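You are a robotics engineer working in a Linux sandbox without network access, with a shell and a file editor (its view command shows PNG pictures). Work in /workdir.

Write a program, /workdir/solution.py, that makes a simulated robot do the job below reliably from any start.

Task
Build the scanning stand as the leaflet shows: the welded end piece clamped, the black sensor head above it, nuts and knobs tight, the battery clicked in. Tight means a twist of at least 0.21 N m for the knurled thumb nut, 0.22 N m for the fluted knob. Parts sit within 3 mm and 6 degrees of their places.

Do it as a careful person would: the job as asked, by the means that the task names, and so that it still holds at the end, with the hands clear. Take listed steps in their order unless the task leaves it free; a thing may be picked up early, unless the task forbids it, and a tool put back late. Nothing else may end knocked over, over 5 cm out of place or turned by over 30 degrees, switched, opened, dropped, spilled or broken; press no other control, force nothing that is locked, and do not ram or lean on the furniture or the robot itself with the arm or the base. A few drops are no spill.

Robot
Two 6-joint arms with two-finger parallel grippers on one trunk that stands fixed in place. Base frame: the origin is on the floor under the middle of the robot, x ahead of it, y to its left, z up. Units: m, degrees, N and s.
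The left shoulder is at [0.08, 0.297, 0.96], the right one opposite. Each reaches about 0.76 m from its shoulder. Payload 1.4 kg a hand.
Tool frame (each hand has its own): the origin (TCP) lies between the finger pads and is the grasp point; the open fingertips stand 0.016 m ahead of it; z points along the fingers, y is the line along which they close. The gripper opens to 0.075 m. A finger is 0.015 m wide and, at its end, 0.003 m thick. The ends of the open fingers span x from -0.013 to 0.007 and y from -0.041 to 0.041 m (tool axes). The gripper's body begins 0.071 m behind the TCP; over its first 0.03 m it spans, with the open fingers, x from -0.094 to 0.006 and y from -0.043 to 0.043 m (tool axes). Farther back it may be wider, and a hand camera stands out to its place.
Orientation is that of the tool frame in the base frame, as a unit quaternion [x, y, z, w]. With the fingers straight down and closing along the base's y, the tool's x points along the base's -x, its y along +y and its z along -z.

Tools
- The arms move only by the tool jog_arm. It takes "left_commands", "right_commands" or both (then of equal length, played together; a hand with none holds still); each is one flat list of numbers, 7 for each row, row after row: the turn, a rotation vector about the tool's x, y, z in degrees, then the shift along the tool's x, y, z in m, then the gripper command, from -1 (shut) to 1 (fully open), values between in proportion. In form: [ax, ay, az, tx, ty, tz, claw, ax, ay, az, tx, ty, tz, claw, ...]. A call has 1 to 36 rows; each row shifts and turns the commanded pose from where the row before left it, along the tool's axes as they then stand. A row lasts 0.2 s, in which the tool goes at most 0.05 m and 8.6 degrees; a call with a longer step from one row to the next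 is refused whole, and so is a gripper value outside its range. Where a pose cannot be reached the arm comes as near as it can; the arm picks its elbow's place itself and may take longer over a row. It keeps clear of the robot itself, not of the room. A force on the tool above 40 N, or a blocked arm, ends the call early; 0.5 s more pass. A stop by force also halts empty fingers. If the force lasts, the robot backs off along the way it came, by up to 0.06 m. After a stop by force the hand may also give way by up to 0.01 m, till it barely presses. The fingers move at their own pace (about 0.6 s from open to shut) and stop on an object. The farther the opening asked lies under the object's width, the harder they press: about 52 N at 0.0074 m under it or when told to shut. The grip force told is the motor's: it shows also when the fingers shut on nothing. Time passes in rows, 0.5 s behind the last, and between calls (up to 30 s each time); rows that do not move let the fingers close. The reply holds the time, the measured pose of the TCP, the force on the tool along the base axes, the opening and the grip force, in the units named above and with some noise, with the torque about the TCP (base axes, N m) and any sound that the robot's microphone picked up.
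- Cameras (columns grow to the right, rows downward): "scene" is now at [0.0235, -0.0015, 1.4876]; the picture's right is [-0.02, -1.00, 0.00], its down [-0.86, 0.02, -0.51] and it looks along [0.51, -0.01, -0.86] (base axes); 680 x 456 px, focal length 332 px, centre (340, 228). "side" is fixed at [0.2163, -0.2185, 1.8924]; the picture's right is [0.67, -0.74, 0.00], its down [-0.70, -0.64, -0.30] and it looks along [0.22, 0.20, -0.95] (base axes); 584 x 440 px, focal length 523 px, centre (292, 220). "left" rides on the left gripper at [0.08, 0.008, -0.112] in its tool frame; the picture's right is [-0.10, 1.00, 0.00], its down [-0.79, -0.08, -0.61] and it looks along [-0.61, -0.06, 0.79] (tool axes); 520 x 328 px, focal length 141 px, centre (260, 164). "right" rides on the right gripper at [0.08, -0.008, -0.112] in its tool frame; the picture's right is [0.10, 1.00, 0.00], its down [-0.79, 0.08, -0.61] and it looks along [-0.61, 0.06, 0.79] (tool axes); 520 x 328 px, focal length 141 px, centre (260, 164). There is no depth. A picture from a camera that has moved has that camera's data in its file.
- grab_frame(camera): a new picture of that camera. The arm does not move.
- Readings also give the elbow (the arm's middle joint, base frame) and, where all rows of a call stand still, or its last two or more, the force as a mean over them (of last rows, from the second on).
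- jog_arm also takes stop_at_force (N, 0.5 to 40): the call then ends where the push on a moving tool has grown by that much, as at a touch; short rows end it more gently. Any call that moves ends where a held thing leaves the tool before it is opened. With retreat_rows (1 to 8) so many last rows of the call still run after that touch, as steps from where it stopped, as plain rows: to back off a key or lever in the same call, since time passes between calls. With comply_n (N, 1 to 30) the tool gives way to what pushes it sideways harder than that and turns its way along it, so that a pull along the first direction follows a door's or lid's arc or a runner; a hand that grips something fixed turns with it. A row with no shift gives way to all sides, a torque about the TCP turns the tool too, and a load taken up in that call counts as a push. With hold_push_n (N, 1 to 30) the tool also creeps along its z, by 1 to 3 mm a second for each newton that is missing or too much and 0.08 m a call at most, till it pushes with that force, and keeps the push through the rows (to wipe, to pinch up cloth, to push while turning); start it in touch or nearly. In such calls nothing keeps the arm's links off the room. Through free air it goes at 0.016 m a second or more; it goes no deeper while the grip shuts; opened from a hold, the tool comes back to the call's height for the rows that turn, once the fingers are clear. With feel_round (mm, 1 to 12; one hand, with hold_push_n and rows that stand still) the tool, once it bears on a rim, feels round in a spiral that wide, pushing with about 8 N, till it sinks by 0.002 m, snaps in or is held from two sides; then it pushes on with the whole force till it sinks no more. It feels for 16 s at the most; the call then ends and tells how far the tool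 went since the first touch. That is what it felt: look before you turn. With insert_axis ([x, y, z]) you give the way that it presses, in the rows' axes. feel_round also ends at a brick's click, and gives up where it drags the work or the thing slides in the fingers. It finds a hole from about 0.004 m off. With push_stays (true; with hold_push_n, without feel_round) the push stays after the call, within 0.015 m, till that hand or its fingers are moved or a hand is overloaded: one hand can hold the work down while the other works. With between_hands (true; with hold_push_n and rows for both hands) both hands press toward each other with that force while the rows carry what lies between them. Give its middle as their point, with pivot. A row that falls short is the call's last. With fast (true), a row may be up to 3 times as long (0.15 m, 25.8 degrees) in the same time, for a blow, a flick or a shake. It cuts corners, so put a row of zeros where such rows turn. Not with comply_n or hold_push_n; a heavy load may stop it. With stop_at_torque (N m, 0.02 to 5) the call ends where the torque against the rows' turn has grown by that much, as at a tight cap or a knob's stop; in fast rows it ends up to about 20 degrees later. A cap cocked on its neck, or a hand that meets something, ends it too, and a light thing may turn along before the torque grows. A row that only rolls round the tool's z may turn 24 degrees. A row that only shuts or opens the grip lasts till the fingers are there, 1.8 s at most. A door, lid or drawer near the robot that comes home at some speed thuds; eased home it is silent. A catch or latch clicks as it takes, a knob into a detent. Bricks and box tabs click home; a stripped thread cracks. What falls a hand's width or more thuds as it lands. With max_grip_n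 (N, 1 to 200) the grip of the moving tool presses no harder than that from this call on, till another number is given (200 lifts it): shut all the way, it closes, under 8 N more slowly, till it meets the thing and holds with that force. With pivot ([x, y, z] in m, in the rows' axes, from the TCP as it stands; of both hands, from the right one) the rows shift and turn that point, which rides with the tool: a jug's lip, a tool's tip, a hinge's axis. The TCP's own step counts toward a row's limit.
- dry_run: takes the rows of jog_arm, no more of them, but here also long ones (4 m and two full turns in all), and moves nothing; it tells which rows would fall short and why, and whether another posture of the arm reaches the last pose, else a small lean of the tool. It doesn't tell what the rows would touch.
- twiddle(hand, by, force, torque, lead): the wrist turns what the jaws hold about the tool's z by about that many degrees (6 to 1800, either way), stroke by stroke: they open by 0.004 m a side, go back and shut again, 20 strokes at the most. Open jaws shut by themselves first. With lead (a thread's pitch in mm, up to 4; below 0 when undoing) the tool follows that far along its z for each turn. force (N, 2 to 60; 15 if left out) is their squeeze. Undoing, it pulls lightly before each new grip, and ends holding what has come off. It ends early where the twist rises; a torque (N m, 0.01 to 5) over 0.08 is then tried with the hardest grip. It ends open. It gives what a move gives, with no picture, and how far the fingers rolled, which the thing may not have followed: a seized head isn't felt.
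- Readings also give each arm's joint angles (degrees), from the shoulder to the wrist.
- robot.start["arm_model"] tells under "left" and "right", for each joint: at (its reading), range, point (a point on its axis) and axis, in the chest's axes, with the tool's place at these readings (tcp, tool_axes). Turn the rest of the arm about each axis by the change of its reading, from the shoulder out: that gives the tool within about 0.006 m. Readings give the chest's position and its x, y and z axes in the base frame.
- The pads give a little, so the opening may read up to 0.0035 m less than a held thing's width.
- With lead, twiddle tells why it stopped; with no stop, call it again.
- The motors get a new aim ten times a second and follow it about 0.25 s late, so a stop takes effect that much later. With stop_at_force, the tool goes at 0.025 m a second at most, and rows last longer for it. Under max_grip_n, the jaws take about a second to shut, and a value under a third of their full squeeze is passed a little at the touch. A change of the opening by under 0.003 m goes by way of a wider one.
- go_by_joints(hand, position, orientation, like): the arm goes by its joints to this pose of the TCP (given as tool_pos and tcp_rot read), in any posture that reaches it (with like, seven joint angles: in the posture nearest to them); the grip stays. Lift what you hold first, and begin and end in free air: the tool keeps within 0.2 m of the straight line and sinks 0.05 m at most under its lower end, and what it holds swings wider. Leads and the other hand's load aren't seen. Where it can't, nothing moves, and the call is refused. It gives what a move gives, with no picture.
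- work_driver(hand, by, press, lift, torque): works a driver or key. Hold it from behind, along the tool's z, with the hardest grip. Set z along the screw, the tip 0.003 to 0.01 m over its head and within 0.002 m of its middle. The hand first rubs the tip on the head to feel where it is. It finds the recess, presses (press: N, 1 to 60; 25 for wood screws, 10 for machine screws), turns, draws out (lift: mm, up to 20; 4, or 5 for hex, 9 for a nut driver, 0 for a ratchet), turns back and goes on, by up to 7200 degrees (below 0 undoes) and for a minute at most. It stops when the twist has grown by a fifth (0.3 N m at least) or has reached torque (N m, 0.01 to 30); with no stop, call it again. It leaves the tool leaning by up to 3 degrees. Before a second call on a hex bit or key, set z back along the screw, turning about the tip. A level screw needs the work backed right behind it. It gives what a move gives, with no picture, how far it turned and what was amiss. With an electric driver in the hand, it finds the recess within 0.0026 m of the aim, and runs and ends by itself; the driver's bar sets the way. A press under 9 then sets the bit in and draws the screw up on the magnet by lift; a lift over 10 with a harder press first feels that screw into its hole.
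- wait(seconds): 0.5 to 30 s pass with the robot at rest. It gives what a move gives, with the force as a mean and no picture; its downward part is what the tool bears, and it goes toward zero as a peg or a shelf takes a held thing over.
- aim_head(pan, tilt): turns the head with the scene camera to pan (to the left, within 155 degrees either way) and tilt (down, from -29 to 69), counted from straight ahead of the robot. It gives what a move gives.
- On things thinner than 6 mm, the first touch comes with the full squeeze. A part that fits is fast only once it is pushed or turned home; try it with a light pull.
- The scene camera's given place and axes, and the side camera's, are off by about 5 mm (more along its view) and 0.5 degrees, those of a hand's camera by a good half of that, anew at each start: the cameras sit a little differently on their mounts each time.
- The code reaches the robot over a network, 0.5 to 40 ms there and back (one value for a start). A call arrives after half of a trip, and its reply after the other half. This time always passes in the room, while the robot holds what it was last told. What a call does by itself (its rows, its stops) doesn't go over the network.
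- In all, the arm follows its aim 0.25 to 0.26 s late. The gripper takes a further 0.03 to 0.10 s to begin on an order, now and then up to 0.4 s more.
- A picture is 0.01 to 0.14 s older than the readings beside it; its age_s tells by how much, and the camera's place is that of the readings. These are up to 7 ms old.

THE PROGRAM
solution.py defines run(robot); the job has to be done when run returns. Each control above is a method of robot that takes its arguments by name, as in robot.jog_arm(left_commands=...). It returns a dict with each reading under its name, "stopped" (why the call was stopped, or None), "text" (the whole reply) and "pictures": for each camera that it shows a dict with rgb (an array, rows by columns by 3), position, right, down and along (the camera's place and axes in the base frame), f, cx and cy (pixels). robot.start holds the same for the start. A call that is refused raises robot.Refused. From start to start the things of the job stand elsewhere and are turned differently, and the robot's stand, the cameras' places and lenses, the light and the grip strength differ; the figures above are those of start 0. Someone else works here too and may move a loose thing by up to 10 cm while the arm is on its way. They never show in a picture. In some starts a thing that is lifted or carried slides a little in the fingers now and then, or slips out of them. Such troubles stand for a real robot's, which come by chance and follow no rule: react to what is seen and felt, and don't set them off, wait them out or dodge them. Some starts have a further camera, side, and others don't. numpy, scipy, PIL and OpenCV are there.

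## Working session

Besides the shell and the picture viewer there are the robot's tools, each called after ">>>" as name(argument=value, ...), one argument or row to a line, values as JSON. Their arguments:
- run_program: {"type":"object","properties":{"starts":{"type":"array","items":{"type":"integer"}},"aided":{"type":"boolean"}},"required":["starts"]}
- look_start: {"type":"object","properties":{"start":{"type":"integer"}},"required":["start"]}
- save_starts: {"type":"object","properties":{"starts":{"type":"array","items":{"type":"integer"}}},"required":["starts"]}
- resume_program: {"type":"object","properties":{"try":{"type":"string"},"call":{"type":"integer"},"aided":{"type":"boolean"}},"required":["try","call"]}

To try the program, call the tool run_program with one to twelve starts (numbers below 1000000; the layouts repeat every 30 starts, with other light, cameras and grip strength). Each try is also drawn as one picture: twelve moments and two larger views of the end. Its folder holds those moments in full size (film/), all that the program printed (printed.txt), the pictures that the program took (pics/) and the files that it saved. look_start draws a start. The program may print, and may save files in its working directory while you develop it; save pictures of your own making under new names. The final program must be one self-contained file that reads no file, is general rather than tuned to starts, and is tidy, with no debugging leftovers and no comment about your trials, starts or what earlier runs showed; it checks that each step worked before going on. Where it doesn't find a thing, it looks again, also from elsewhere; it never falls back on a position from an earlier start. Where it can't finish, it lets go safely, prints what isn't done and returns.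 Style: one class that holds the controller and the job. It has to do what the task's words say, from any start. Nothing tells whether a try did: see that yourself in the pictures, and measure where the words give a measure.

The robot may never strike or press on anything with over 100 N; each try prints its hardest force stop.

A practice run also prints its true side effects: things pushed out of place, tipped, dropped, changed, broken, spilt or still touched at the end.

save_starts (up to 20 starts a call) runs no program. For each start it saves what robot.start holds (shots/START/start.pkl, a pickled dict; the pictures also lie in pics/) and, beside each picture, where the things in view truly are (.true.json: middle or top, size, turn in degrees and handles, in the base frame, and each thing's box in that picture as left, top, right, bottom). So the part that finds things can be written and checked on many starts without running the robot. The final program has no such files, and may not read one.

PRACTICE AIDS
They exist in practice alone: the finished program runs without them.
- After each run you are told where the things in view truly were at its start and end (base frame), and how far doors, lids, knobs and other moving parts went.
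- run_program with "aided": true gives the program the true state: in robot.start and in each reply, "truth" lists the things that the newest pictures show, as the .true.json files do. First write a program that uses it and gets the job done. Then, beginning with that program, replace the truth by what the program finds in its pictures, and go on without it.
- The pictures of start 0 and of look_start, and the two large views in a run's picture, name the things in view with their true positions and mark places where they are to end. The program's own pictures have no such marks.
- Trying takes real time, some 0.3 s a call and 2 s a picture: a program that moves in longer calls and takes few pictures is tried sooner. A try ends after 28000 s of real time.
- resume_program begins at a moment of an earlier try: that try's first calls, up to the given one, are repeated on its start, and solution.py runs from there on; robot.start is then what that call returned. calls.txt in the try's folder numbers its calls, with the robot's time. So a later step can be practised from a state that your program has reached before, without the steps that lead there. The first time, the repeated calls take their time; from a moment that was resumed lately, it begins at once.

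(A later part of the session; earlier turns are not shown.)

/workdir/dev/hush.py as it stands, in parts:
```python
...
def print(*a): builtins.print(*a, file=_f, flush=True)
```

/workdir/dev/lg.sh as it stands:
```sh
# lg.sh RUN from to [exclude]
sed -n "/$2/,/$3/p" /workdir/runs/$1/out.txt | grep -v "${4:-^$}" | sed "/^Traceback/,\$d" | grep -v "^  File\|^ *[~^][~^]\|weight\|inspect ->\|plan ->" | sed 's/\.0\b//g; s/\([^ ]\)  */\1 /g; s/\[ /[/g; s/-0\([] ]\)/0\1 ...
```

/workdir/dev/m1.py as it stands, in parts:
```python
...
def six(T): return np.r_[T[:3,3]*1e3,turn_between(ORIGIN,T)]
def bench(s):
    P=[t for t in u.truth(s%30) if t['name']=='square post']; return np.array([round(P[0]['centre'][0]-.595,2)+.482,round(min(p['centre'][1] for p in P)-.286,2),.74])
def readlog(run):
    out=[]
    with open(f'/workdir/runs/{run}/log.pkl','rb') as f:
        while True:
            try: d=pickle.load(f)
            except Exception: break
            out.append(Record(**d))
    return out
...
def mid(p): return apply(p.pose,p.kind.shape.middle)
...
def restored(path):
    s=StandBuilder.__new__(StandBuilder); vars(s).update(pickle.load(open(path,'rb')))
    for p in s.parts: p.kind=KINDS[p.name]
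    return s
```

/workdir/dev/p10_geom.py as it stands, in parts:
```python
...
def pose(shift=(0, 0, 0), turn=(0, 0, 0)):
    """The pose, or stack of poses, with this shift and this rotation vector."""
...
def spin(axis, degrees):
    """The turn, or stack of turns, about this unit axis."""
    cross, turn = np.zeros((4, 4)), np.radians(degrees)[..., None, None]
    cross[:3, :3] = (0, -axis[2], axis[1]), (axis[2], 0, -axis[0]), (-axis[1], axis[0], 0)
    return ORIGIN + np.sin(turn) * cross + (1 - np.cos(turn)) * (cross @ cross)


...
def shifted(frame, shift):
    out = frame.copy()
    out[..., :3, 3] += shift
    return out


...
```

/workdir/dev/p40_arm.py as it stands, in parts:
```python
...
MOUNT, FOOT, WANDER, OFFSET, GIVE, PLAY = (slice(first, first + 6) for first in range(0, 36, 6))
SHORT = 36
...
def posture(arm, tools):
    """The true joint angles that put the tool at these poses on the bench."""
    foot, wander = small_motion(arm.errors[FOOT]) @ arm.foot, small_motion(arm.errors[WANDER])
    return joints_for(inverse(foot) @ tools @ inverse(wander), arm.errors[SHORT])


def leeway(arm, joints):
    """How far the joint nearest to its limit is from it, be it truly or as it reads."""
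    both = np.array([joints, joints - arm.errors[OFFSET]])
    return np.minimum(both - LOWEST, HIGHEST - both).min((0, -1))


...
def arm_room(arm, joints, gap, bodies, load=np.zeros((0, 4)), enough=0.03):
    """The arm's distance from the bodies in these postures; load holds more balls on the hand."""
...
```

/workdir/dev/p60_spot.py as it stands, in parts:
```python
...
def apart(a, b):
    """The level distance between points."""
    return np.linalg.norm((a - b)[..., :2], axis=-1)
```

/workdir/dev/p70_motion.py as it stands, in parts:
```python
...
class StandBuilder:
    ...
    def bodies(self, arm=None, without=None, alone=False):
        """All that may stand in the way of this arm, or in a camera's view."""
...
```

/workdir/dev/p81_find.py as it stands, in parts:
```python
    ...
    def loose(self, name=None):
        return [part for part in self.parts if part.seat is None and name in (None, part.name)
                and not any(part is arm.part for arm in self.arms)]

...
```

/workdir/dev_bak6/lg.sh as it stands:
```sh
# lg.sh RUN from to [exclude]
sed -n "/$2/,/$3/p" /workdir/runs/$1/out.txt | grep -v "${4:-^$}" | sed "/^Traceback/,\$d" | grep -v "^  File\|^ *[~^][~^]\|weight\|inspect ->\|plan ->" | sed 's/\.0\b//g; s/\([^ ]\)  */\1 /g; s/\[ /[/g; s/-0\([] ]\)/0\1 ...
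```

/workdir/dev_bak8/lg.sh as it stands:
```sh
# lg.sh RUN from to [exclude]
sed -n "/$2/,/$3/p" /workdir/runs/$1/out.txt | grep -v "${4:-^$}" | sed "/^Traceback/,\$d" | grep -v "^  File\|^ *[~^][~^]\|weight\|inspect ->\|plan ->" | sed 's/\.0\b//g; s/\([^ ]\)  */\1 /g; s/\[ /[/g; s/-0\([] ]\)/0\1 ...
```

```bash
cd /workdir/dev; pkill -f an28.py; cat p40_arm.py
```

```text
# ------------------------------------------------------------------- arms

AXES = (Z, Y, Y, Y, X, Z)
LINKS = pose([(0.02, 0, 0), (0, 0, 0.264), (0.245, 0, 0.06), (0, 0, -0.074), (0, 0, 0),
              (-0.044, 0, -0.1663)])
MASSES = [(1, 1.47, (0, 0, 0.13)), (2, 0.98, (0.12, 0, 0.055)), (3, 0.47, (0.055, 0, -0.055)),
          (4, 0.4, (0, 0, 0)), (5, 0.6, (0, 0, -0.055))]
ZERO_READINGS = np.array([0, 0, 90, 90, 90, 0])
STRAIGHT = -76.24
LOWEST = np.array([-140, -80, STRAIGHT + 8, -174, -84, -117])
HIGHEST = np.array([140, 115, 80, -4, 84, 117])
RESERVE = np.array([2, 2, 6, 1.8, 3, 0.8])
FINGERS_DOWN = spin(Y, 180)
EYE = np.array([0.08, 0, -0.112])

# About how far each joint trails its command through friction, and its N m for each degree.
DRAG = np.array([0.27, 0.8, 0.6, 0.65, 0.35, 0.4])
STIFFNESS = np.radians([80, 80, 80, 10, 10, 10])

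# What the readings may be off by: small motions of the camera on the hand, of the arm's foot and
# of the hand; the joints' offsets, their give for each N m and their play; and the loss of reach
# with the elbow nearly straight. USUAL holds the likeliest values and DOUBT their sigmas.
MOUNT, FOOT, WANDER, OFFSET, GIVE, PLAY = (slice(first, first + 6) for first in range(0, 36, 6))
SHORT = 36
USUAL = np.r_[np.zeros(24), (0, 0.05, 0.035, 0.5, 0.9, 0), (0.16, 0.05, 0, 0, 0.05, 0.05), 3 * MM]
DOUBT = np.r_[[3 * MM] * 3, [0.25] * 3, [10 * MM] * 3, [1.0] * 3, [0.8 * MM] * 3, [0.25] * 3,
              (1, 1, 1, 3, 2, 4), (0.01, 0.03, 0.03, 0.25, 0.4, 0.01), [0.06] * 6, 3 * MM]

UPPER_ARM, FOREARM = 0.264, np.hypot(0.245, 0.06)
BENDS = np.linspace(0, 175, 701)
SPANS = np.abs(UPPER_ARM + FOREARM * np.exp(1j * np.radians(BENDS)))


def straightness(bend):
    """How strongly an error of reach tells on the elbow; 1 at a bend of 20 degrees."""
    lever = np.sin(np.radians(np.maximum(bend, 6) / 2))
    return 0.188 * lever / (lever ** 2 + 0.0025)


def chain(joints, short=0.0):
    """The poses of the six links and of the tool, in the axes of the arm's foot."""
    frames, frame = [], np.eye(4)
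    for k in range(6):
        frames.append(frame @ spin(AXES[k], joints[..., k]))
        frame = frames[-1] @ LINKS[k]
        if k == 2:
            loss = np.asarray(short * straightness(joints[..., 2] - STRAIGHT) ** 2)[..., None]
            frame = shifted(frame, -loss * unit((frame - frames[1])[..., :3, 3]))
    return frames + [frame @ FINGERS_DOWN]


def joints_for(tool, short=0.0):
    """The joint angles for a tool pose in the foot's axes; out of reach the arm is straight."""
    wrist = apply(tool, np.array([-0.044, 0, -0.1663]))
    swing = heading(wrist)
    hand = (spin(Z, -swing) @ tool @ FINGERS_DOWN)[..., :3, :3]
    pitch = np.arctan2(hand[..., 0, 2], hand[..., 2, 2])
    out = np.hypot(wrist[..., 0], wrist[..., 1]) - 0.02 + 0.074 * np.sin(pitch)
    up = wrist[..., 2] + 0.074 * np.cos(pitch)
    spans = SPANS - short * straightness(BENDS) ** 2
    widest = np.argmax(spans)
    bend = np.radians(np.interp(-np.hypot(out, up), -spans[widest:], BENDS[widest:], left=0))
    shoulder = np.arctan2(out, up) - np.angle(UPPER_ARM + FOREARM * np.exp(1j * bend))
    elbow = bend + np.radians(STRAIGHT)
    rest = [shoulder, elbow, pitch - shoulder - elbow, -np.arcsin(hand[..., 1, 2].clip(-1, 1)),
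            np.arctan2(hand[..., 1, 0], hand[..., 1, 1])]
    return np.stack([swing, *np.degrees(rest)], -1)


def weight_torques(joints):
    frames, torques = chain(joints), np.zeros_like(joints)
    for link, mass, centre in MASSES:
        at = apply(frames[link], np.array(centre, float))
        for k in range(link + 1):
            moment = np.cross(at - frames[k][..., :3, 3], -9.81 * mass * Z)
            torques[..., k] += np.sum(moment * (frames[k][..., :3, :3] @ AXES[k]), -1)
    return torques


def strain(joints, point, force):
    """How far the command must lead the joints to exert a force at this point of the tool."""
    *frames, tool = chain(joints)
    torques = [np.sum(np.cross(apply(tool, point) - frame[..., :3, 3], force)
                      * (frame[..., :3, :3] @ axis), -1) for frame, axis in zip(frames, AXES)]
    return np.stack(torques, -1) / STIFFNESS


def joint_errors(errors, joints, sides):
    """By how much the joints truly stand off their readings, on these sides of their play."""
    return (errors[..., OFFSET] + errors[..., GIVE] * weight_torques(joints)
            - errors[..., PLAY] * sides)


def true_tool(arm, errors):
    """Where the tool truly is on the bench, given these errors of the readings."""
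    joints = arm.joints + joint_errors(errors, arm.joints, arm.sides)
    return (small_motion(errors[..., FOOT]) @ arm.foot @ chain(joints, errors[..., SHORT])[-1]
            @ small_motion(errors[..., WANDER]))


def true_chain(arm, joints):
    """The links and the tool on the bench, at these true joint angles."""
    foot = small_motion(arm.errors[FOOT]) @ arm.foot
    return foot @ np.array(chain(joints, arm.errors[SHORT]))


def posture(arm, tools):
    """The true joint angles that put the tool at these poses on the bench."""
    foot, wander = small_motion(arm.errors[FOOT]) @ arm.foot, small_motion(arm.errors[WANDER])
    return joints_for(inverse(foot) @ tools @ inverse(wander), arm.errors[SHORT])


def leeway(arm, joints):
    """How far the joint nearest to its limit is from it, be it truly or as it reads."""
    both = np.array([joints, joints - arm.errors[OFFSET]])
    return np.minimum(both - LOWEST, HIGHEST - both).min((0, -1))


# A finger from its tip to its root: z, the least x and the thickness.
FINGER = np.array([(16, -5, 2.5), (10, -10, 3.2), (-8, -23, 6), (-34, -54, 16), (-52, -94, 23),
                   (-71, -94, 23)])


def finger_outline(gap):
    half = gap / 2 / MM
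    line = [(6.5, half + 22.95, -50), (6.5, half + 16, -34), (6.5, half + 5.9, -8),
            (6.5, half + 2.57, 14.2), (6.5, half, 14.2), (-10.1, half, 10), (-24, half, -10),
            (-35.2, half, -28)]
    facing = np.array([0.6, 0, -0.8])
    return joined(*[drawn(np.array(line) * (1, s, 1), facing, closed=False) for s in SIDES])


@cache
def hand_shape(gap_mm):
    pieces = [solid(corners_of((-94, 8), (-50, 50), (-105, -68)), 50),
              lathed((34, -105), (34, -200), x=-44)]
    for s in SIDES:
        for section in (FINGER[:3], FINGER[2:]):
            pieces.append(solid(np.vstack([
                corners_of((x, 6.5), (s * gap_mm / 2, s * (gap_mm / 2 + thick)), (z,))
                for z, x, thick in section]), 50))
    return joined(*pieces)


@cache
def hand_balls(side, gap_mm):
    """Balls, as rows of place and radius in the tool's axes, that cover the hand and camera."""
    balls = [(x, y, -88, 23) for x in (-77, -44, -11) for y in (-33, 0, 33)]
    balls += [(-44, 0, z, 40) for z in (-125, -155, -185)] + [(84, 8 * side, -117, 21)]
    balls += [(x, 4 * side, -120, 11) for x in (5, 22, 39, 56)]
    balls += [(-91, s * (gap_mm / 2 + y), -55.5, 5) for s in SIDES for y in (3, 20)]
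    for z in (14, 9, 3, -4, -12, -22, -33, -45, -58):
        least, thick = (np.interp(-z, -FINGER[:, 0], FINGER[:, k]) for k in (1, 2))
        radius = thick / 2 + np.interp(-z, (-14, 20), (0.6, 3))
        count = int((6.5 - least - thick) / (1.6 * radius + 1)) + 2
        balls += [(x, s * (gap_mm + thick) / 2, z, radius) for s in SIDES
                  for x in np.linspace(least + thick / 2, 6.5 - thick / 2, count)]
    return np.array(balls) * MM


TRUNK = joined(box(480, 960, 0, 905, x=-65), lathed((70, 900), (70, 1550)),
               *[lathed((80, 900), (80, 1000), x=60, y=300 * s) for s in SIDES])
LINK_BALLS = {2: np.array([(x, 0, 60, 42) for x in (50, 100, 150, 200, 245)]) * MM,
              3: np.array([(45, 0, -25, 42), (45, 0, -74, 45), (0, 0, -74, 42)]) * MM}
LINK_SHAPES = {1: joined(box(90, 100, -50, 310)), 2: joined(box(330, 90, -45, 100, x=120)),
               3: joined(box(130, 90, -115, 40, x=25)), 6: joined(box(100, 46, -134, -98, x=52))}


def arm_bodies(arm):
    """The arm's links and its hand as (shape, pose) bodies."""
    frames = true_chain(arm, arm.posture)
    return ([(shape, frames[link]) for link, shape in LINK_SHAPES.items()]
            + [(hand_shape(round(arm.gap / MM)), arm.tool)])


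def arm_room(arm, joints, gap, bodies, load=np.zeros((0, 4)), enough=0.03):
    """The arm's distance from the bodies in these postures; load holds more balls on the hand."""
    frames = true_chain(arm, joints)
    balls = {**LINK_BALLS, 6: np.r_[hand_balls(arm.side, round(gap / MM)), load]}
    centres = [apply(frames[link], rows[:, :3]) for link, rows in balls.items()]
    radii = np.vstack(list(balls.values()))[:, 3]
    return room(np.concatenate(centres, -2), radii, bodies, enough)


def room(centres, radii, bodies, enough=0.03):
    """For each set of balls, the least distance to these bodies, capped at enough."""
    points = centres.reshape(-1, 3)
    radii = np.broadcast_to(radii, centres.shape[:-1]).ravel()
    free = np.full(len(points), enough)
    for shape, frame in bodies:
        corners = apply(frame, shape.points)
        near = np.arange(len(points))
        for k in (2, 1, 0):
            at, margin = points[near, k], radii[near] + enough
            near = near[(at > corners[:, k].min() - margin) & (at < corners[:, k].max() + margin)]
        local = apply(inverse(frame), points[near])
        for one in shape.solids if len(near) else ():
            off = local - one.middle
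            over = np.abs(off) - one.half
            if one.round:
                over = np.c_[np.hypot(off[:, 0], off[:, 1]) - one.half[0], over[:, 2]]
            distance = np.linalg.norm(over.clip(0, None), axis=1) + over.max(1).clip(None, 0)
            free[near] = np.minimum(free[near], distance - radii[near])
    return free.reshape(centres.shape[:-1]).min(-1)
```

```bash
cd /workdir/dev; export OMP_NUM_THREADS=1; cat m1.py | head -60; ls ../runs/036_start71/state* ../runs/036_start75/state* ../runs/036_start66/state* ../runs/036_start64/state* | sed 's/.*runs.//' | tr '\n' ' '; for s in 60 67 86; do grep -A12 "  drag n" ../runs/036_start$s/out.txt | grep "drag n\|measured" | cut -c1-200; grep -B12 "  drag n" ../runs/036_start$s/out.txt | grep "measured" | tail -1| cut -c1-200; done; grep "drag n\|measured rest" ../runs/036_start66/out.txt | cut -c1-210 | sed 's/  */ /g' | head -24
```

```text
import glob,pickle,time,u,sys
exec(''.join(open(f).read() for f in sorted(glob.glob('/workdir/dev/p[0-9]*.py'))))
np.set_printoptions(precision=2,suppress=True,linewidth=200,floatmode='fixed',sign=' ')
_s=open('/workdir/dev/m0.py').read(); exec(_s[_s.index('def overlay'):_s.index('def locate')]+_s[_s.index('def sharp'):])
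def six(T): return np.r_[T[:3,3]*1e3,turn_between(ORIGIN,T)]
def bench(s):
    P=[t for t in u.truth(s%30) if t['name']=='square post']; return np.array([round(P[0]['centre'][0]-.595,2)+.482,round(min(p['centre'][1] for p in P)-.286,2),.74])
def readlog(run):
    out=[]
    with open(f'/workdir/runs/{run}/log.pkl','rb') as f:
        while True:
            try: d=pickle.load(f)
            except Exception: break
            out.append(Record(**d))
    return out
def full(r):
    v=Record(**vars(r)); v.rgb=cv2.imdecode(r.png,1).astype(np.float32); v.floor=np.float32(.15*v.rgb.mean()+1); v.fields={}
    v.arms=[fixarm(a) for a in r.arms]
    if r.cam in('left','right'): v.arm=v.arms[r.cam=='right']; v.hand=arm_bodies(v.arm)[-1]
    return v
_full=full
def full(r):
    v=_full(r); v.colours=None
    v.robot=[b for a in v.arms for b in (arm_bodies(a) if a.name!=r.cam else arm_bodies(a)[-1:])]
    return v
def mock(l):
    s=StandBuilder.__new__(StandBuilder); s.parts=[]; s.lost={}; s.fixtures=[(TABLE,ORIGIN),(PLATE,ORIGIN),(RACKS,ORIGIN),(LEAFLET,l.leaflet)]; s.chance=np.random.default_rng(0)
    s.arms=[fixarm(a) for a in l.arms]; s.trunk=[(TRUNK,s.arms[0].foot@inverse(s.arms[0].stand))]; return s
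def mid(p): return apply(p.pose,p.kind.shape.middle)
def truths(L,s):
    T=[]
    for l in L:
        for t in l.truth:
            n=[k for k in KINDS if k.split()[-1] in t['name']]
            if n and all(np.linalg.norm(np.array(t['centre'])-o['centre'])>.008 for o in T): T.append({**t,'name':n[0],'c':np.array(t['centre'])-bench(s)})
    return T
def fixarm(a):
    a=Record(**{**a,'part':None})
    if a.errors.ndim==2: a.errors=np.r_[a.errors[:6].ravel(),0]; a.posture=posture(a,a.tool)
    return a
def ideal(s,c=0.,short=0.):
    b=StandBuilder.__new__(StandBuilder); b.parts=[]; b.lost={}; b.chance=np.random.default_rng(0); W=pose(-bench(s))
    b.fixtures=[(TABLE,ORIGIN),(PLATE,ORIGIN),(RACKS,ORIGIN),(LEAFLET,pose((.2,0,0),30*Y))]; b.trunk=[(TRUNK,W)]
    b.arms=[b.new_arm('left',1),b.new_arm('right',-1)]
    for a in b.arms:
        a.foot=W@a.stand; a.errors=0*USUAL; a.errors[6]=c; a.errors[SHORT]=short; a.joints=np.array([48*a.side,-3,9,-42,0,0.]); a.sides=np.zeros(6); a.gap=.075; b.locate(a)
    return b
def restored(path):
    s=StandBuilder.__new__(StandBuilder); vars(s).update(pickle.load(open(path,'rb')))
    for p in s.parts: p.kind=KINDS[p.name]
    return s
036_start64/state1000.pkl 036_start64/state1010.pkl 036_start64/state1020.pkl 036_start64/state1060.pkl 036_start64/state191.pkl 036_start64/state228.pkl 036_start64/state264.pkl 036_start64/state305.pkl 036_start64/state340.pkl 036_start64/state368.pkl 036_start64/state421.pkl 036_start64/state487.pkl 036_start64/state553.pkl 036_start64/state652.pkl 036_start64/state759.pkl 036_start64/state801.pkl 036_start64/state848.pkl 036_start64/state871.pkl 036_start64/state928.pkl 036_start64/state970.pkl 036_start64/state980.pkl 036_start64/state99.pkl 036_start64/state990.pkl 036_start66/state183.pkl 036_start66/state239.pkl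 036_start66/state291.pkl 036_start66/state315.pkl 036_start66/state355.pkl 036_start66/state410.pkl 036_start66/state449.pkl 036_start66/state501.pkl 036_start66/state54.pkl 036_start66/state554.pkl 036_start66/state576.pkl 036_start71/state100.pkl 036_start71/state142.pkl 036_start71/state180.pkl 036_start71/state196.pkl 036_start71/state300.pkl 036_start71/state358.pkl 036_start71/state377.pkl 036_start71/state387.pkl 036_start71/state397.pkl 036_start71/state407.pkl 036_start71/state417.pkl 036_start71/state427.pkl 036_start71/state437.pkl 036_start71/state447.pkl 036_start75/state123.pkl 036_start75/state157.pkl 036_start75/state206.pkl 036_start75/state244.pkl 036_start75/state296.pkl 036_start75/state362.pkl 036_start75/state403.pkl 036_start75/state413.pkl 036_start75/state423.pkl 036_start75/state433.pkl 036_start75/state443.pkl 036_start75/state453.pkl 036_start75/state463.pkl 036_start75/state473.pkl 036_start75/state483.pkl 036_start75/state493.pkl 036_start75/state54.pkl 036_start75/state90.pkl     drag n538 t873 strap clamp left grip[-10.5  -9.3  36.2 -92.7  91.7  52.5] -> [ 201.0  371.2   -5.0   23.0   12.6 -123.4] seat 0 c15.1 q[  11.8   60.3   -4.3 -111.6  -28.3  -42.8]
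    measured strap clamp [ 227.7  380.4   -7.2   30.2    4.8 -159.3] 2.6 true-mine [-2.1 -0.8  0.6] yaw 19.0
    measured strap clamp [ 299.4  317.6   -5.0   23.0   12.6 -123.4] 2.7 true-mine [ 0.4 -1.5 -1.6] yaw 55.0
    drag n307 t487 strap clamp left grip[-16.4   4.7  36.5 113.1  49.6  31.6] -> [162.1 238.3  -5.3 -15.6  18.0  79.2] seat 0 c17.3 q[-11.5  60.6 -16.1 -81.1  25.9 -42.1]
    measured strap clamp [168.4 249.7  -5.1 -15.4  18.0  77.2] 2.6 true-mine [ 0.7  0.3 -1.4] yaw -101.0
    measured strap clamp [173.5 259.4  -5.3 -15.6  18.0  79.2] 2.3 true-mine [-0.2 -0.4 -1.2] yaw -99.0
    drag n1573 t2536 black sensor head right grip[ 20.6  28.0  53.1  98.7 -30.1 -33.4] -> [ 217.8 -296.2   -0.2   -0.2    0.3  135.1] seat 0 c3.9 q[ -19.8   68.6    3.4 -149.1   24.0  -78.2]
    measured black sensor head [ 220.9 -293.5    0.2   -0.0    0.0  -48.0] 2.9 true-mine [ 0.1  0.5 -0.5] yaw 132.0
    measured black sensor head [ 328.6 -279.6   -0.2   -0.2    0.3  135.1] 2.9 true-mine [-0.5  0.4 -0.0] yaw 135.0
 measured rest button [ -2.6 235.1 0.1 0.7 -0.9 4.0] 2.8 true-mine [-0.2 0.0 -0.0] yaw 153.0
 measured rest button [293.7 293.5 0.7 0.6 0.1 178.9] 2.7 true-mine [ 0.2 -0.5 -0.6] yaw -60.0
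 measured rest button [294.5 293.2 1.7 0.0 -0.1 7.4] 2.5 true-mine [-0.4 -0.2 -1.6] yaw -60.0
 drag n223 t403 rest button left grip[-4.7 7.6 35.5 83.6 75.7 9.9] -> [228.0 383.3 1.7 0.0 -0.1 7.4] seat 0 c15.3 q[ 4.9 65.3 -7.2 -119.7 -34.2 -71.8]
 measured rest button [294.0 269.6 9.4 -44.6 80.2 45.7] 2.6 true-mine [-1.4 -0.4 0.2] yaw -34.0
 measured rest button [292.4 269.5 10.4 -42.7 80.8 43.9] 2.6 true-mine [-0.2 0.0 -0.7] yaw -34.0
 drag n274 t539 rest button left grip[-16.6 10.2 18.8 93.2 -37.1 65.3] -> [222.7 367.2 10.4 -42.7 80.8 43.9] seat 0 c15.2 q[ 5.6 68.3 -8.9 -120.5 -38.5 -83.9]
 measured rest button [288.3 273.5 9.7 -42.9 80.3 44.5] 2.6 true-mine [-1.0 -0.1 -0.1] yaw -34.0
 drag n297 t605 rest button left grip[-17.4 9.8 18.9 93.6 -44.8 75.5] -> [222.8 364.4 9.7 -42.9 80.3 44.5] seat 0 c15.1 q[ 4.8 67.6 -9.0 -116.1 -36.6 -96.9]
 measured rest button [282.7 278.8 10.8 -41.6 82.3 41.9] 2.4 true-mine [ 0.0 0.0 -0.9] yaw 145.0
 drag n338 t707 rest button left grip[-18.8 9.1 18.0 92.8 -44.9 85.7] -> [216.7 369.3 10.8 -41.6 82.3 41.9] seat 0 c15.4 q[ 4.8 65.4 -9.4 -107.5 -34.2 -106.4]
 measured rest button [283.0 279.3 9.6 -40.7 82.1 41.2] 2.5 true-mine [-0.5 0.6 0.2] yaw 142.0
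 measured rest button [282.5 279.6 9.6 -39.9 81.9 40.7] 2.4 true-mine [-0.1 0.5 0.0] yaw 142.0
 drag n393 t849 rest button left grip[-19.4 8.4 15.0 84.2 -30.1 88.6] -> [189.0 354.9 9.6 -39.9 81.9 40.7] seat 0 c14.5 q[ -1.1 59.2 3.8 -117.3 -18.6 -95.4]
 measured rest button [281.2 281.9 9.8 -43.7 80.7 44.7] 2.6 true-mine [ 0.2 -0.6 -0.1] yaw 146.0
 drag n433 t944 rest button left grip[-19.5 8.6 17.1 91.1 -42.5 91.7] -> [187.4 356.9 9.8 -43.7 80.7 44.7] seat 0 c14.0 q[ 0.8 59.1 3.8 -114.8 -23.5 -104.8]
 measured rest button [281.3 283.0 9.8 -47.5 79.4 48.5] 2.5 true-mine [-0.8 -0.2 -0.1] yaw 152.0
 measured rest button [281.9 281.7 9.5 -48.6 78.3 50.0] 2.5 true-mine [-1.0 0.8 0.1] yaw 152.0
 drag n484 t1062 rest button left grip[-19.6 8.5 14.7 88.1 -39.5 93.3] -> [188.1 356.6 9.5 -48.6 78.3 50.0] seat 0 c13.9 q[ -3.0 58.8 5.8 -119.1 -11.2 -97.3]
 measured rest button [281.9 283.5 10.1 -52.3 78.1 52.6] 2.2 true-mine [-0.2 -0.3 -0.2] yaw -23.0
 measured rest button [281.8 283.1 10.0 -52.0 77.0 53.4] 2.5 true-mine [ 0.0 -0.0 -0.3] yaw -23.0
 drag n536 t1174 rest button left grip[-19.6 8.6 16.4 93.4 -47.8 93.1] -> [187.9 357.8 10.0 -52.0 77.0 53.4] seat 0 c13.9 q[ -1.6 58.4 6.1 -118.1 -15.2 -101.3]
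 measured rest button [272.4 287.6 10.6 -52.6 77.7 53.3] 2.4 true-mine [-0.5 -0.5 -0.8] yaw -23.0
 drag n560 t1231 rest button left grip[-20.4 8.0 16.6 96.6 -49.6 97.9] -> [178.1 361.8 10.6 -52.6 77.7 53.3] seat 0 c14.0 q[ -0.8 56.1 6.6 -111.6 -16.3 -106.4]
```

```bash
cd /workdir/dev; export OMP_NUM_THREADS=1; cat > an69.py <<'E'
from m1 import *
s=restored('/workdir/runs/036_start71/state300.pkl')
p=max(s.loose('locating pin'),key=lambda p:p.pose[0,3]); p.pose=pose((.240,.174,0)); a=s.arms[0]
print([(q.name[-6:],(mid(q)[:2]*1e3).round().tolist()) for q in s.loose() if apart(mid(q),mid(p))<.3]); print(a.errors[OFFSET],a.errors[SHORT],a.errors[FOOT])
K=p.kind
for g in K.grips:
    T=p.pose@spin(Z,np.arange(0,360,3.))@g.tool
    Q=posture(a,np.array([shifted(T,u*Z) for u in (0,.006,.012,.024)])); ok=leeway(a,Q).min(0)>0
    if ok.any():
        r=[arm_room(a,Q[:,ok],g.width+.01,[b]).min(0) for b in s.bodies(a,p,True)]; r=np.array(r)
        k=r.min(0).argmax(); names=['table','plate','racks','leaflet','trunk']+[q.name for q in s.parts if q is not p]
        print(six(g.tool).round(),ok.sum(),'best room',round(r.min(0)[k]*1e3,1),names[r[:,k].argmin()],'fixtures only',round(r[:5].min(0).max()*1e3,1),Q[0,ok][k].round())
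E
python3 an69.py; grep -n "measured locating\|measured knur\|lay_out\|fetch n" ../runs/036_start71/out.txt | head -12 | cut -c1-150
```

```text
[('e post', [113.0, 350.0]), (' clamp', [39.0, 335.0]), ('mb nut', [161.0, 165.0]), ('ng pin', [240.0, 174.0]), ('target', [177.0, 378.0]), ('target', [239.0, 291.0]), ('e post', [-13.0, 232.0])]
[-1.37 -0.40 -0.35 -6.81  1.58  0.28] 0.010705245356858318 [-0.03 -0.00 -0.00  0.59 -0.15  0.34]
[ -9.00   0.00  28.00   0.00 117.00   0.00] 9 best room -14.3 table fixtures only -14.3 [-18.00  83.00 -51.00 -94.00  12.00   7.00]
[ -9.00   0.00  27.00   0.00 108.00   0.00] 18 best room -37.7 table fixtures only -37.7 [ -22.00   87.00  -51.00 -104.00   31.00   12.00]
[-11.00   0.00  23.00   0.00 105.00   0.00] 20 best room -39.2 table fixtures only -39.2 [ -15.00   79.00  -29.00 -125.00   -1.00    0.00]
[-12.00   0.00  20.00   0.00  90.00   0.00] 20 best room -30.0 table fixtures only -30.0 [  -7.00   95.00  -47.00 -138.00  -36.00    1.00]
[-11.00   0.00  17.00   0.00  75.00   0.00] 7 best room -47.1 table fixtures only -47.1 [ -15.00  103.00  -47.00 -161.00   -0.00    1.00]
[-14.00   0.00   7.00   0.00 105.00   0.00] 19 best room -40.8 table fixtures only -40.8 [ -18.00   82.00  -31.00 -125.00   11.00    4.00]
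[-14.00   0.00   3.00   0.00  90.00   0.00] 18 best room -30.0 table fixtures only -30.0 [ -22.00   94.00  -40.00 -143.00   27.00    1.00]
34:fetch n75 t211 reference target
43:  fetch n81 t231 square post [238.8 291.3  27.8]
268:    measured locating pin [240.2 173.1  -1.1  -1.0  -0.4  -1.3] 2.6 true-mine [-1.1  1.6  1.6] yaw 139.0
271:  fetch n308 t588 locating pin
280:    fetch n314 t627 square post [240.1 173.4  19.4]
302:    measured locating pin [240.7 174.1   0.3   0.2  -0.8 178.8] 2.5 true-mine [-1.8  1.1  0.2] yaw 139.0
305:  fetch n340 t686 locating pin
323:      measured locating pin [250.9 173.8   9.0   4.9  89.7  -4.9] 2.2 true-mine [-0.3 -0.6 -1.1] yaw 84.0
328:    measured locating pin [250.8 173.5   9.3   4.5  89.7  -4.6] 2.2 true-mine [-0.2 -0.5 -1.4] yaw 84.0
331:  fetch n373 t778 locating pin
341:    measured locating pin [253.4 174.3   7.2   4.9  89.2  -5.0] 1.7 true-mine [-2.8 -1.1  0.6] yaw 84.0
344:  fetch n383 t800 locating pin
```

```bash
cd /workdir/dev; W=200 sh lg.sh 036_start64 "fit_part.*square post 0" "no hand" " b \[" | cut -c1-170 | head -60; cat an63.py | head -30
```

```text
fit_part n848 t1506 square post 0
  inspect n848 t1506 square post
    look#187 l
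    look#188 l [0 0.1 -0.2 -0.1 0 0.1]
    measured square post [113 286.2 4.4 0.1 0 0.2] 3 true-mine [0 -0.1 -0.9] yaw -90
  plan n854 t1517 square post target[0 -148 22 0 0 0] seat 0
  pick n854 t1517 square post left grip[-0.8 0 99.4 0 144 0] -> [0 -148 22 0 0 0] seat 0 c0 q[-43.7 47.6 -21.5 -53.1 24 38.4]
    look#189 l
    track -> found 0.73/244 amt [0.1 -0.3 -0.1 -0.2 0.1 -0.5]
    look#190 l [0.1 -0.3 -0.4 -0.1 0.1 0]
    track -> found 0.82/188 amt [0.2 0.2 -0.7 -0.1 0 0]
  place n863 t1530 gap 17.5 force [-0.3 -0.1 -3.7] hold err [-1.1 0 -1.2 0 -0.1 0]
  look#191 l [0 0.2 -0.1 0 0 0.1]
  hold found 0.76/128 amt [0 -0.3 -0.2 -0.1 0.1] > [114.8 433.8 20.9 0 -0.3 -0.7] -3.7
  !! n866 stopped in row 15 (left hand): the held thing left the tool; the commanded pose is now the measured one | heard: thud / stopped in row 15 (left hand): the held 
  RAISED fit_part LookupError('the square post slipped out of the fingers') 
recover n866 t1535 
CHECKPOINT 871 real 2421 cpu 423
fit_part n871 t1541 square post 0
  survey n871 t1541 square post
    scene#192
    inspect n874 t1547 square post
      look#193 l [-0.2 0.1 -0.5 0 0 0]
      look#194 l [-0.2 0.1 -0.6 0.1 0.1 0]
      RAISED inspect LookupError('the square post is not where it was') 
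    look#195 l [0 -0.4 0.3 0.1 0 0]
    look#196 l [-0.5 -0.2 0.3 0.1 0.1 0]
    look#197 l [0 -1 -0.2 -0.1 0 -0.1]
    look#198 l [-1 0.3 0.9 0 0.2 0.1]
    look#199 l [0.4 0.3 0.2 -0.1 0 0]
    look#200 l [0.1 0 -0.4 0 0 0]
    look#201 r [0.1 -0.4 -0.3 0.1 0 0]
    look#202 r [0.1 0.2 0.3 0.1 -0.1 0]
    inspect n906 t1612 square post
      look#203 r [0.5 0.2 0.8 0.1 -0.2 -0.1]
      look#204 r
      RAISED inspect LookupError('the square post is not where it was') 
    inspect n912 t1624 square post
      look#205 r
      look#206 r [-0.6 -0.1 0.5 0 0 0]
      measured square post [226.7 -157.2 11.7 6.1 89.8 -6.6] 2.1 true-mine [-244.3 231.4 28.3] yaw -78
  inspect n918 t1638 square post
    look#207 r [-0.3 0.6 -0.3 0.2 0 0.1]
    look#208 r [0.1 0.4 0.7 0 -0.1 0]
    measured square post [225 -156.9 11.5 5.5 89.9 -7.2] 1.9 true-mine [-242.6 231.1 28.5] yaw -78
  plan n924 t1649 square post target[0 -148 22 0 0 0] seat 0
  fetch n924 t1649 square post
    dragging -> R
    dragging -> R
    RAISED fetch RuntimeError('no hand can get at the square post') 
fit_part n928 t1662 square post 0
  inspect n928 t1662 square post
    look#209 r [0 -0.1 0.1 -0.1 0 0]
    look#210 r
    measured square post [221.4 -157.6 13.7 5.1 90 -7.3] 2 true-mine [-239.1 231.6 26.5] yaw -78
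  plan n934 t1669 square post target[0 -148 22 0 0 0] seat 0
  fetch n934 t1669 square post
    dragging -> R
    dragging -> right grip[-15.4 -4.4 76.7 -2.4 29.7 85.9] -> [196.3 -275 13.7 5.1 90 -7.3] seat 0 c13.3 q[3.4 80.8 -25.8 -125.7 8.5 -87.1]
    obstacle -> black sensor head
# an63.py word RUN:k,k : whole pictures with that part's outline
exec(open('m1.py').read())
ims=[]
for a in sys.argv[2:]:
    run,ks=a.split(':'); L=readlog(run)
    for k in map(int,ks.split(',')):
        l=L[k]; v=full(l); im=overlay(v,[(KINDS[p[0]].shape,p[1],v.robot) for p in l.parts if sys.argv[1] in p[0]],2)
        im=cv2.resize(im,(676,426),interpolation=cv2.INTER_AREA); cv2.putText(im,f'{run[4:]} {k}',(5,20),0,.6,(255,0,255),2); ims.append(im)
u.save('a',u.tile(ims,3))
```

```bash
cd /workdir/dev; rm -f /workdir/v/*; python3 an63.py post 036_start64:192,199,201,203,205,207; python3 - <<'E'
from m1 import *
L=readlog('036_start64')
for k in (192,199,201,203,205,207): print(k,[(np.round((np.array(t['centre'])-bench(64))*1e3).tolist(),t['yaw'],t.get('tilt')) for t in L[k].truth if t['name']=='square post'])
E
```

```text
192 [([-106.0, 514.0, 86.0], -90.0, 0), ([68.0, 62.0, 40.0], -78.0, 74)]
199 [([-106.0, 514.0, 86.0], -90.0, 0), ([68.0, 62.0, 40.0], -78.0, 74)]
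201 [([-106.0, 514.0, 86.0], -90.0, 0), ([68.0, 62.0, 40.0], -78.0, 74)]
203 [([-106.0, 514.0, 86.0], -90.0, 0), ([68.0, 62.0, 40.0], -78.0, 74)]
205 [([-106.0, 514.0, 86.0], -90.0, 0), ([68.0, 62.0, 40.0], -78.0, 74)]
207 [([-106.0, 514.0, 86.0], -90.0, 0), ([68.0, 62.0, 40.0], -78.0, 74)]
```

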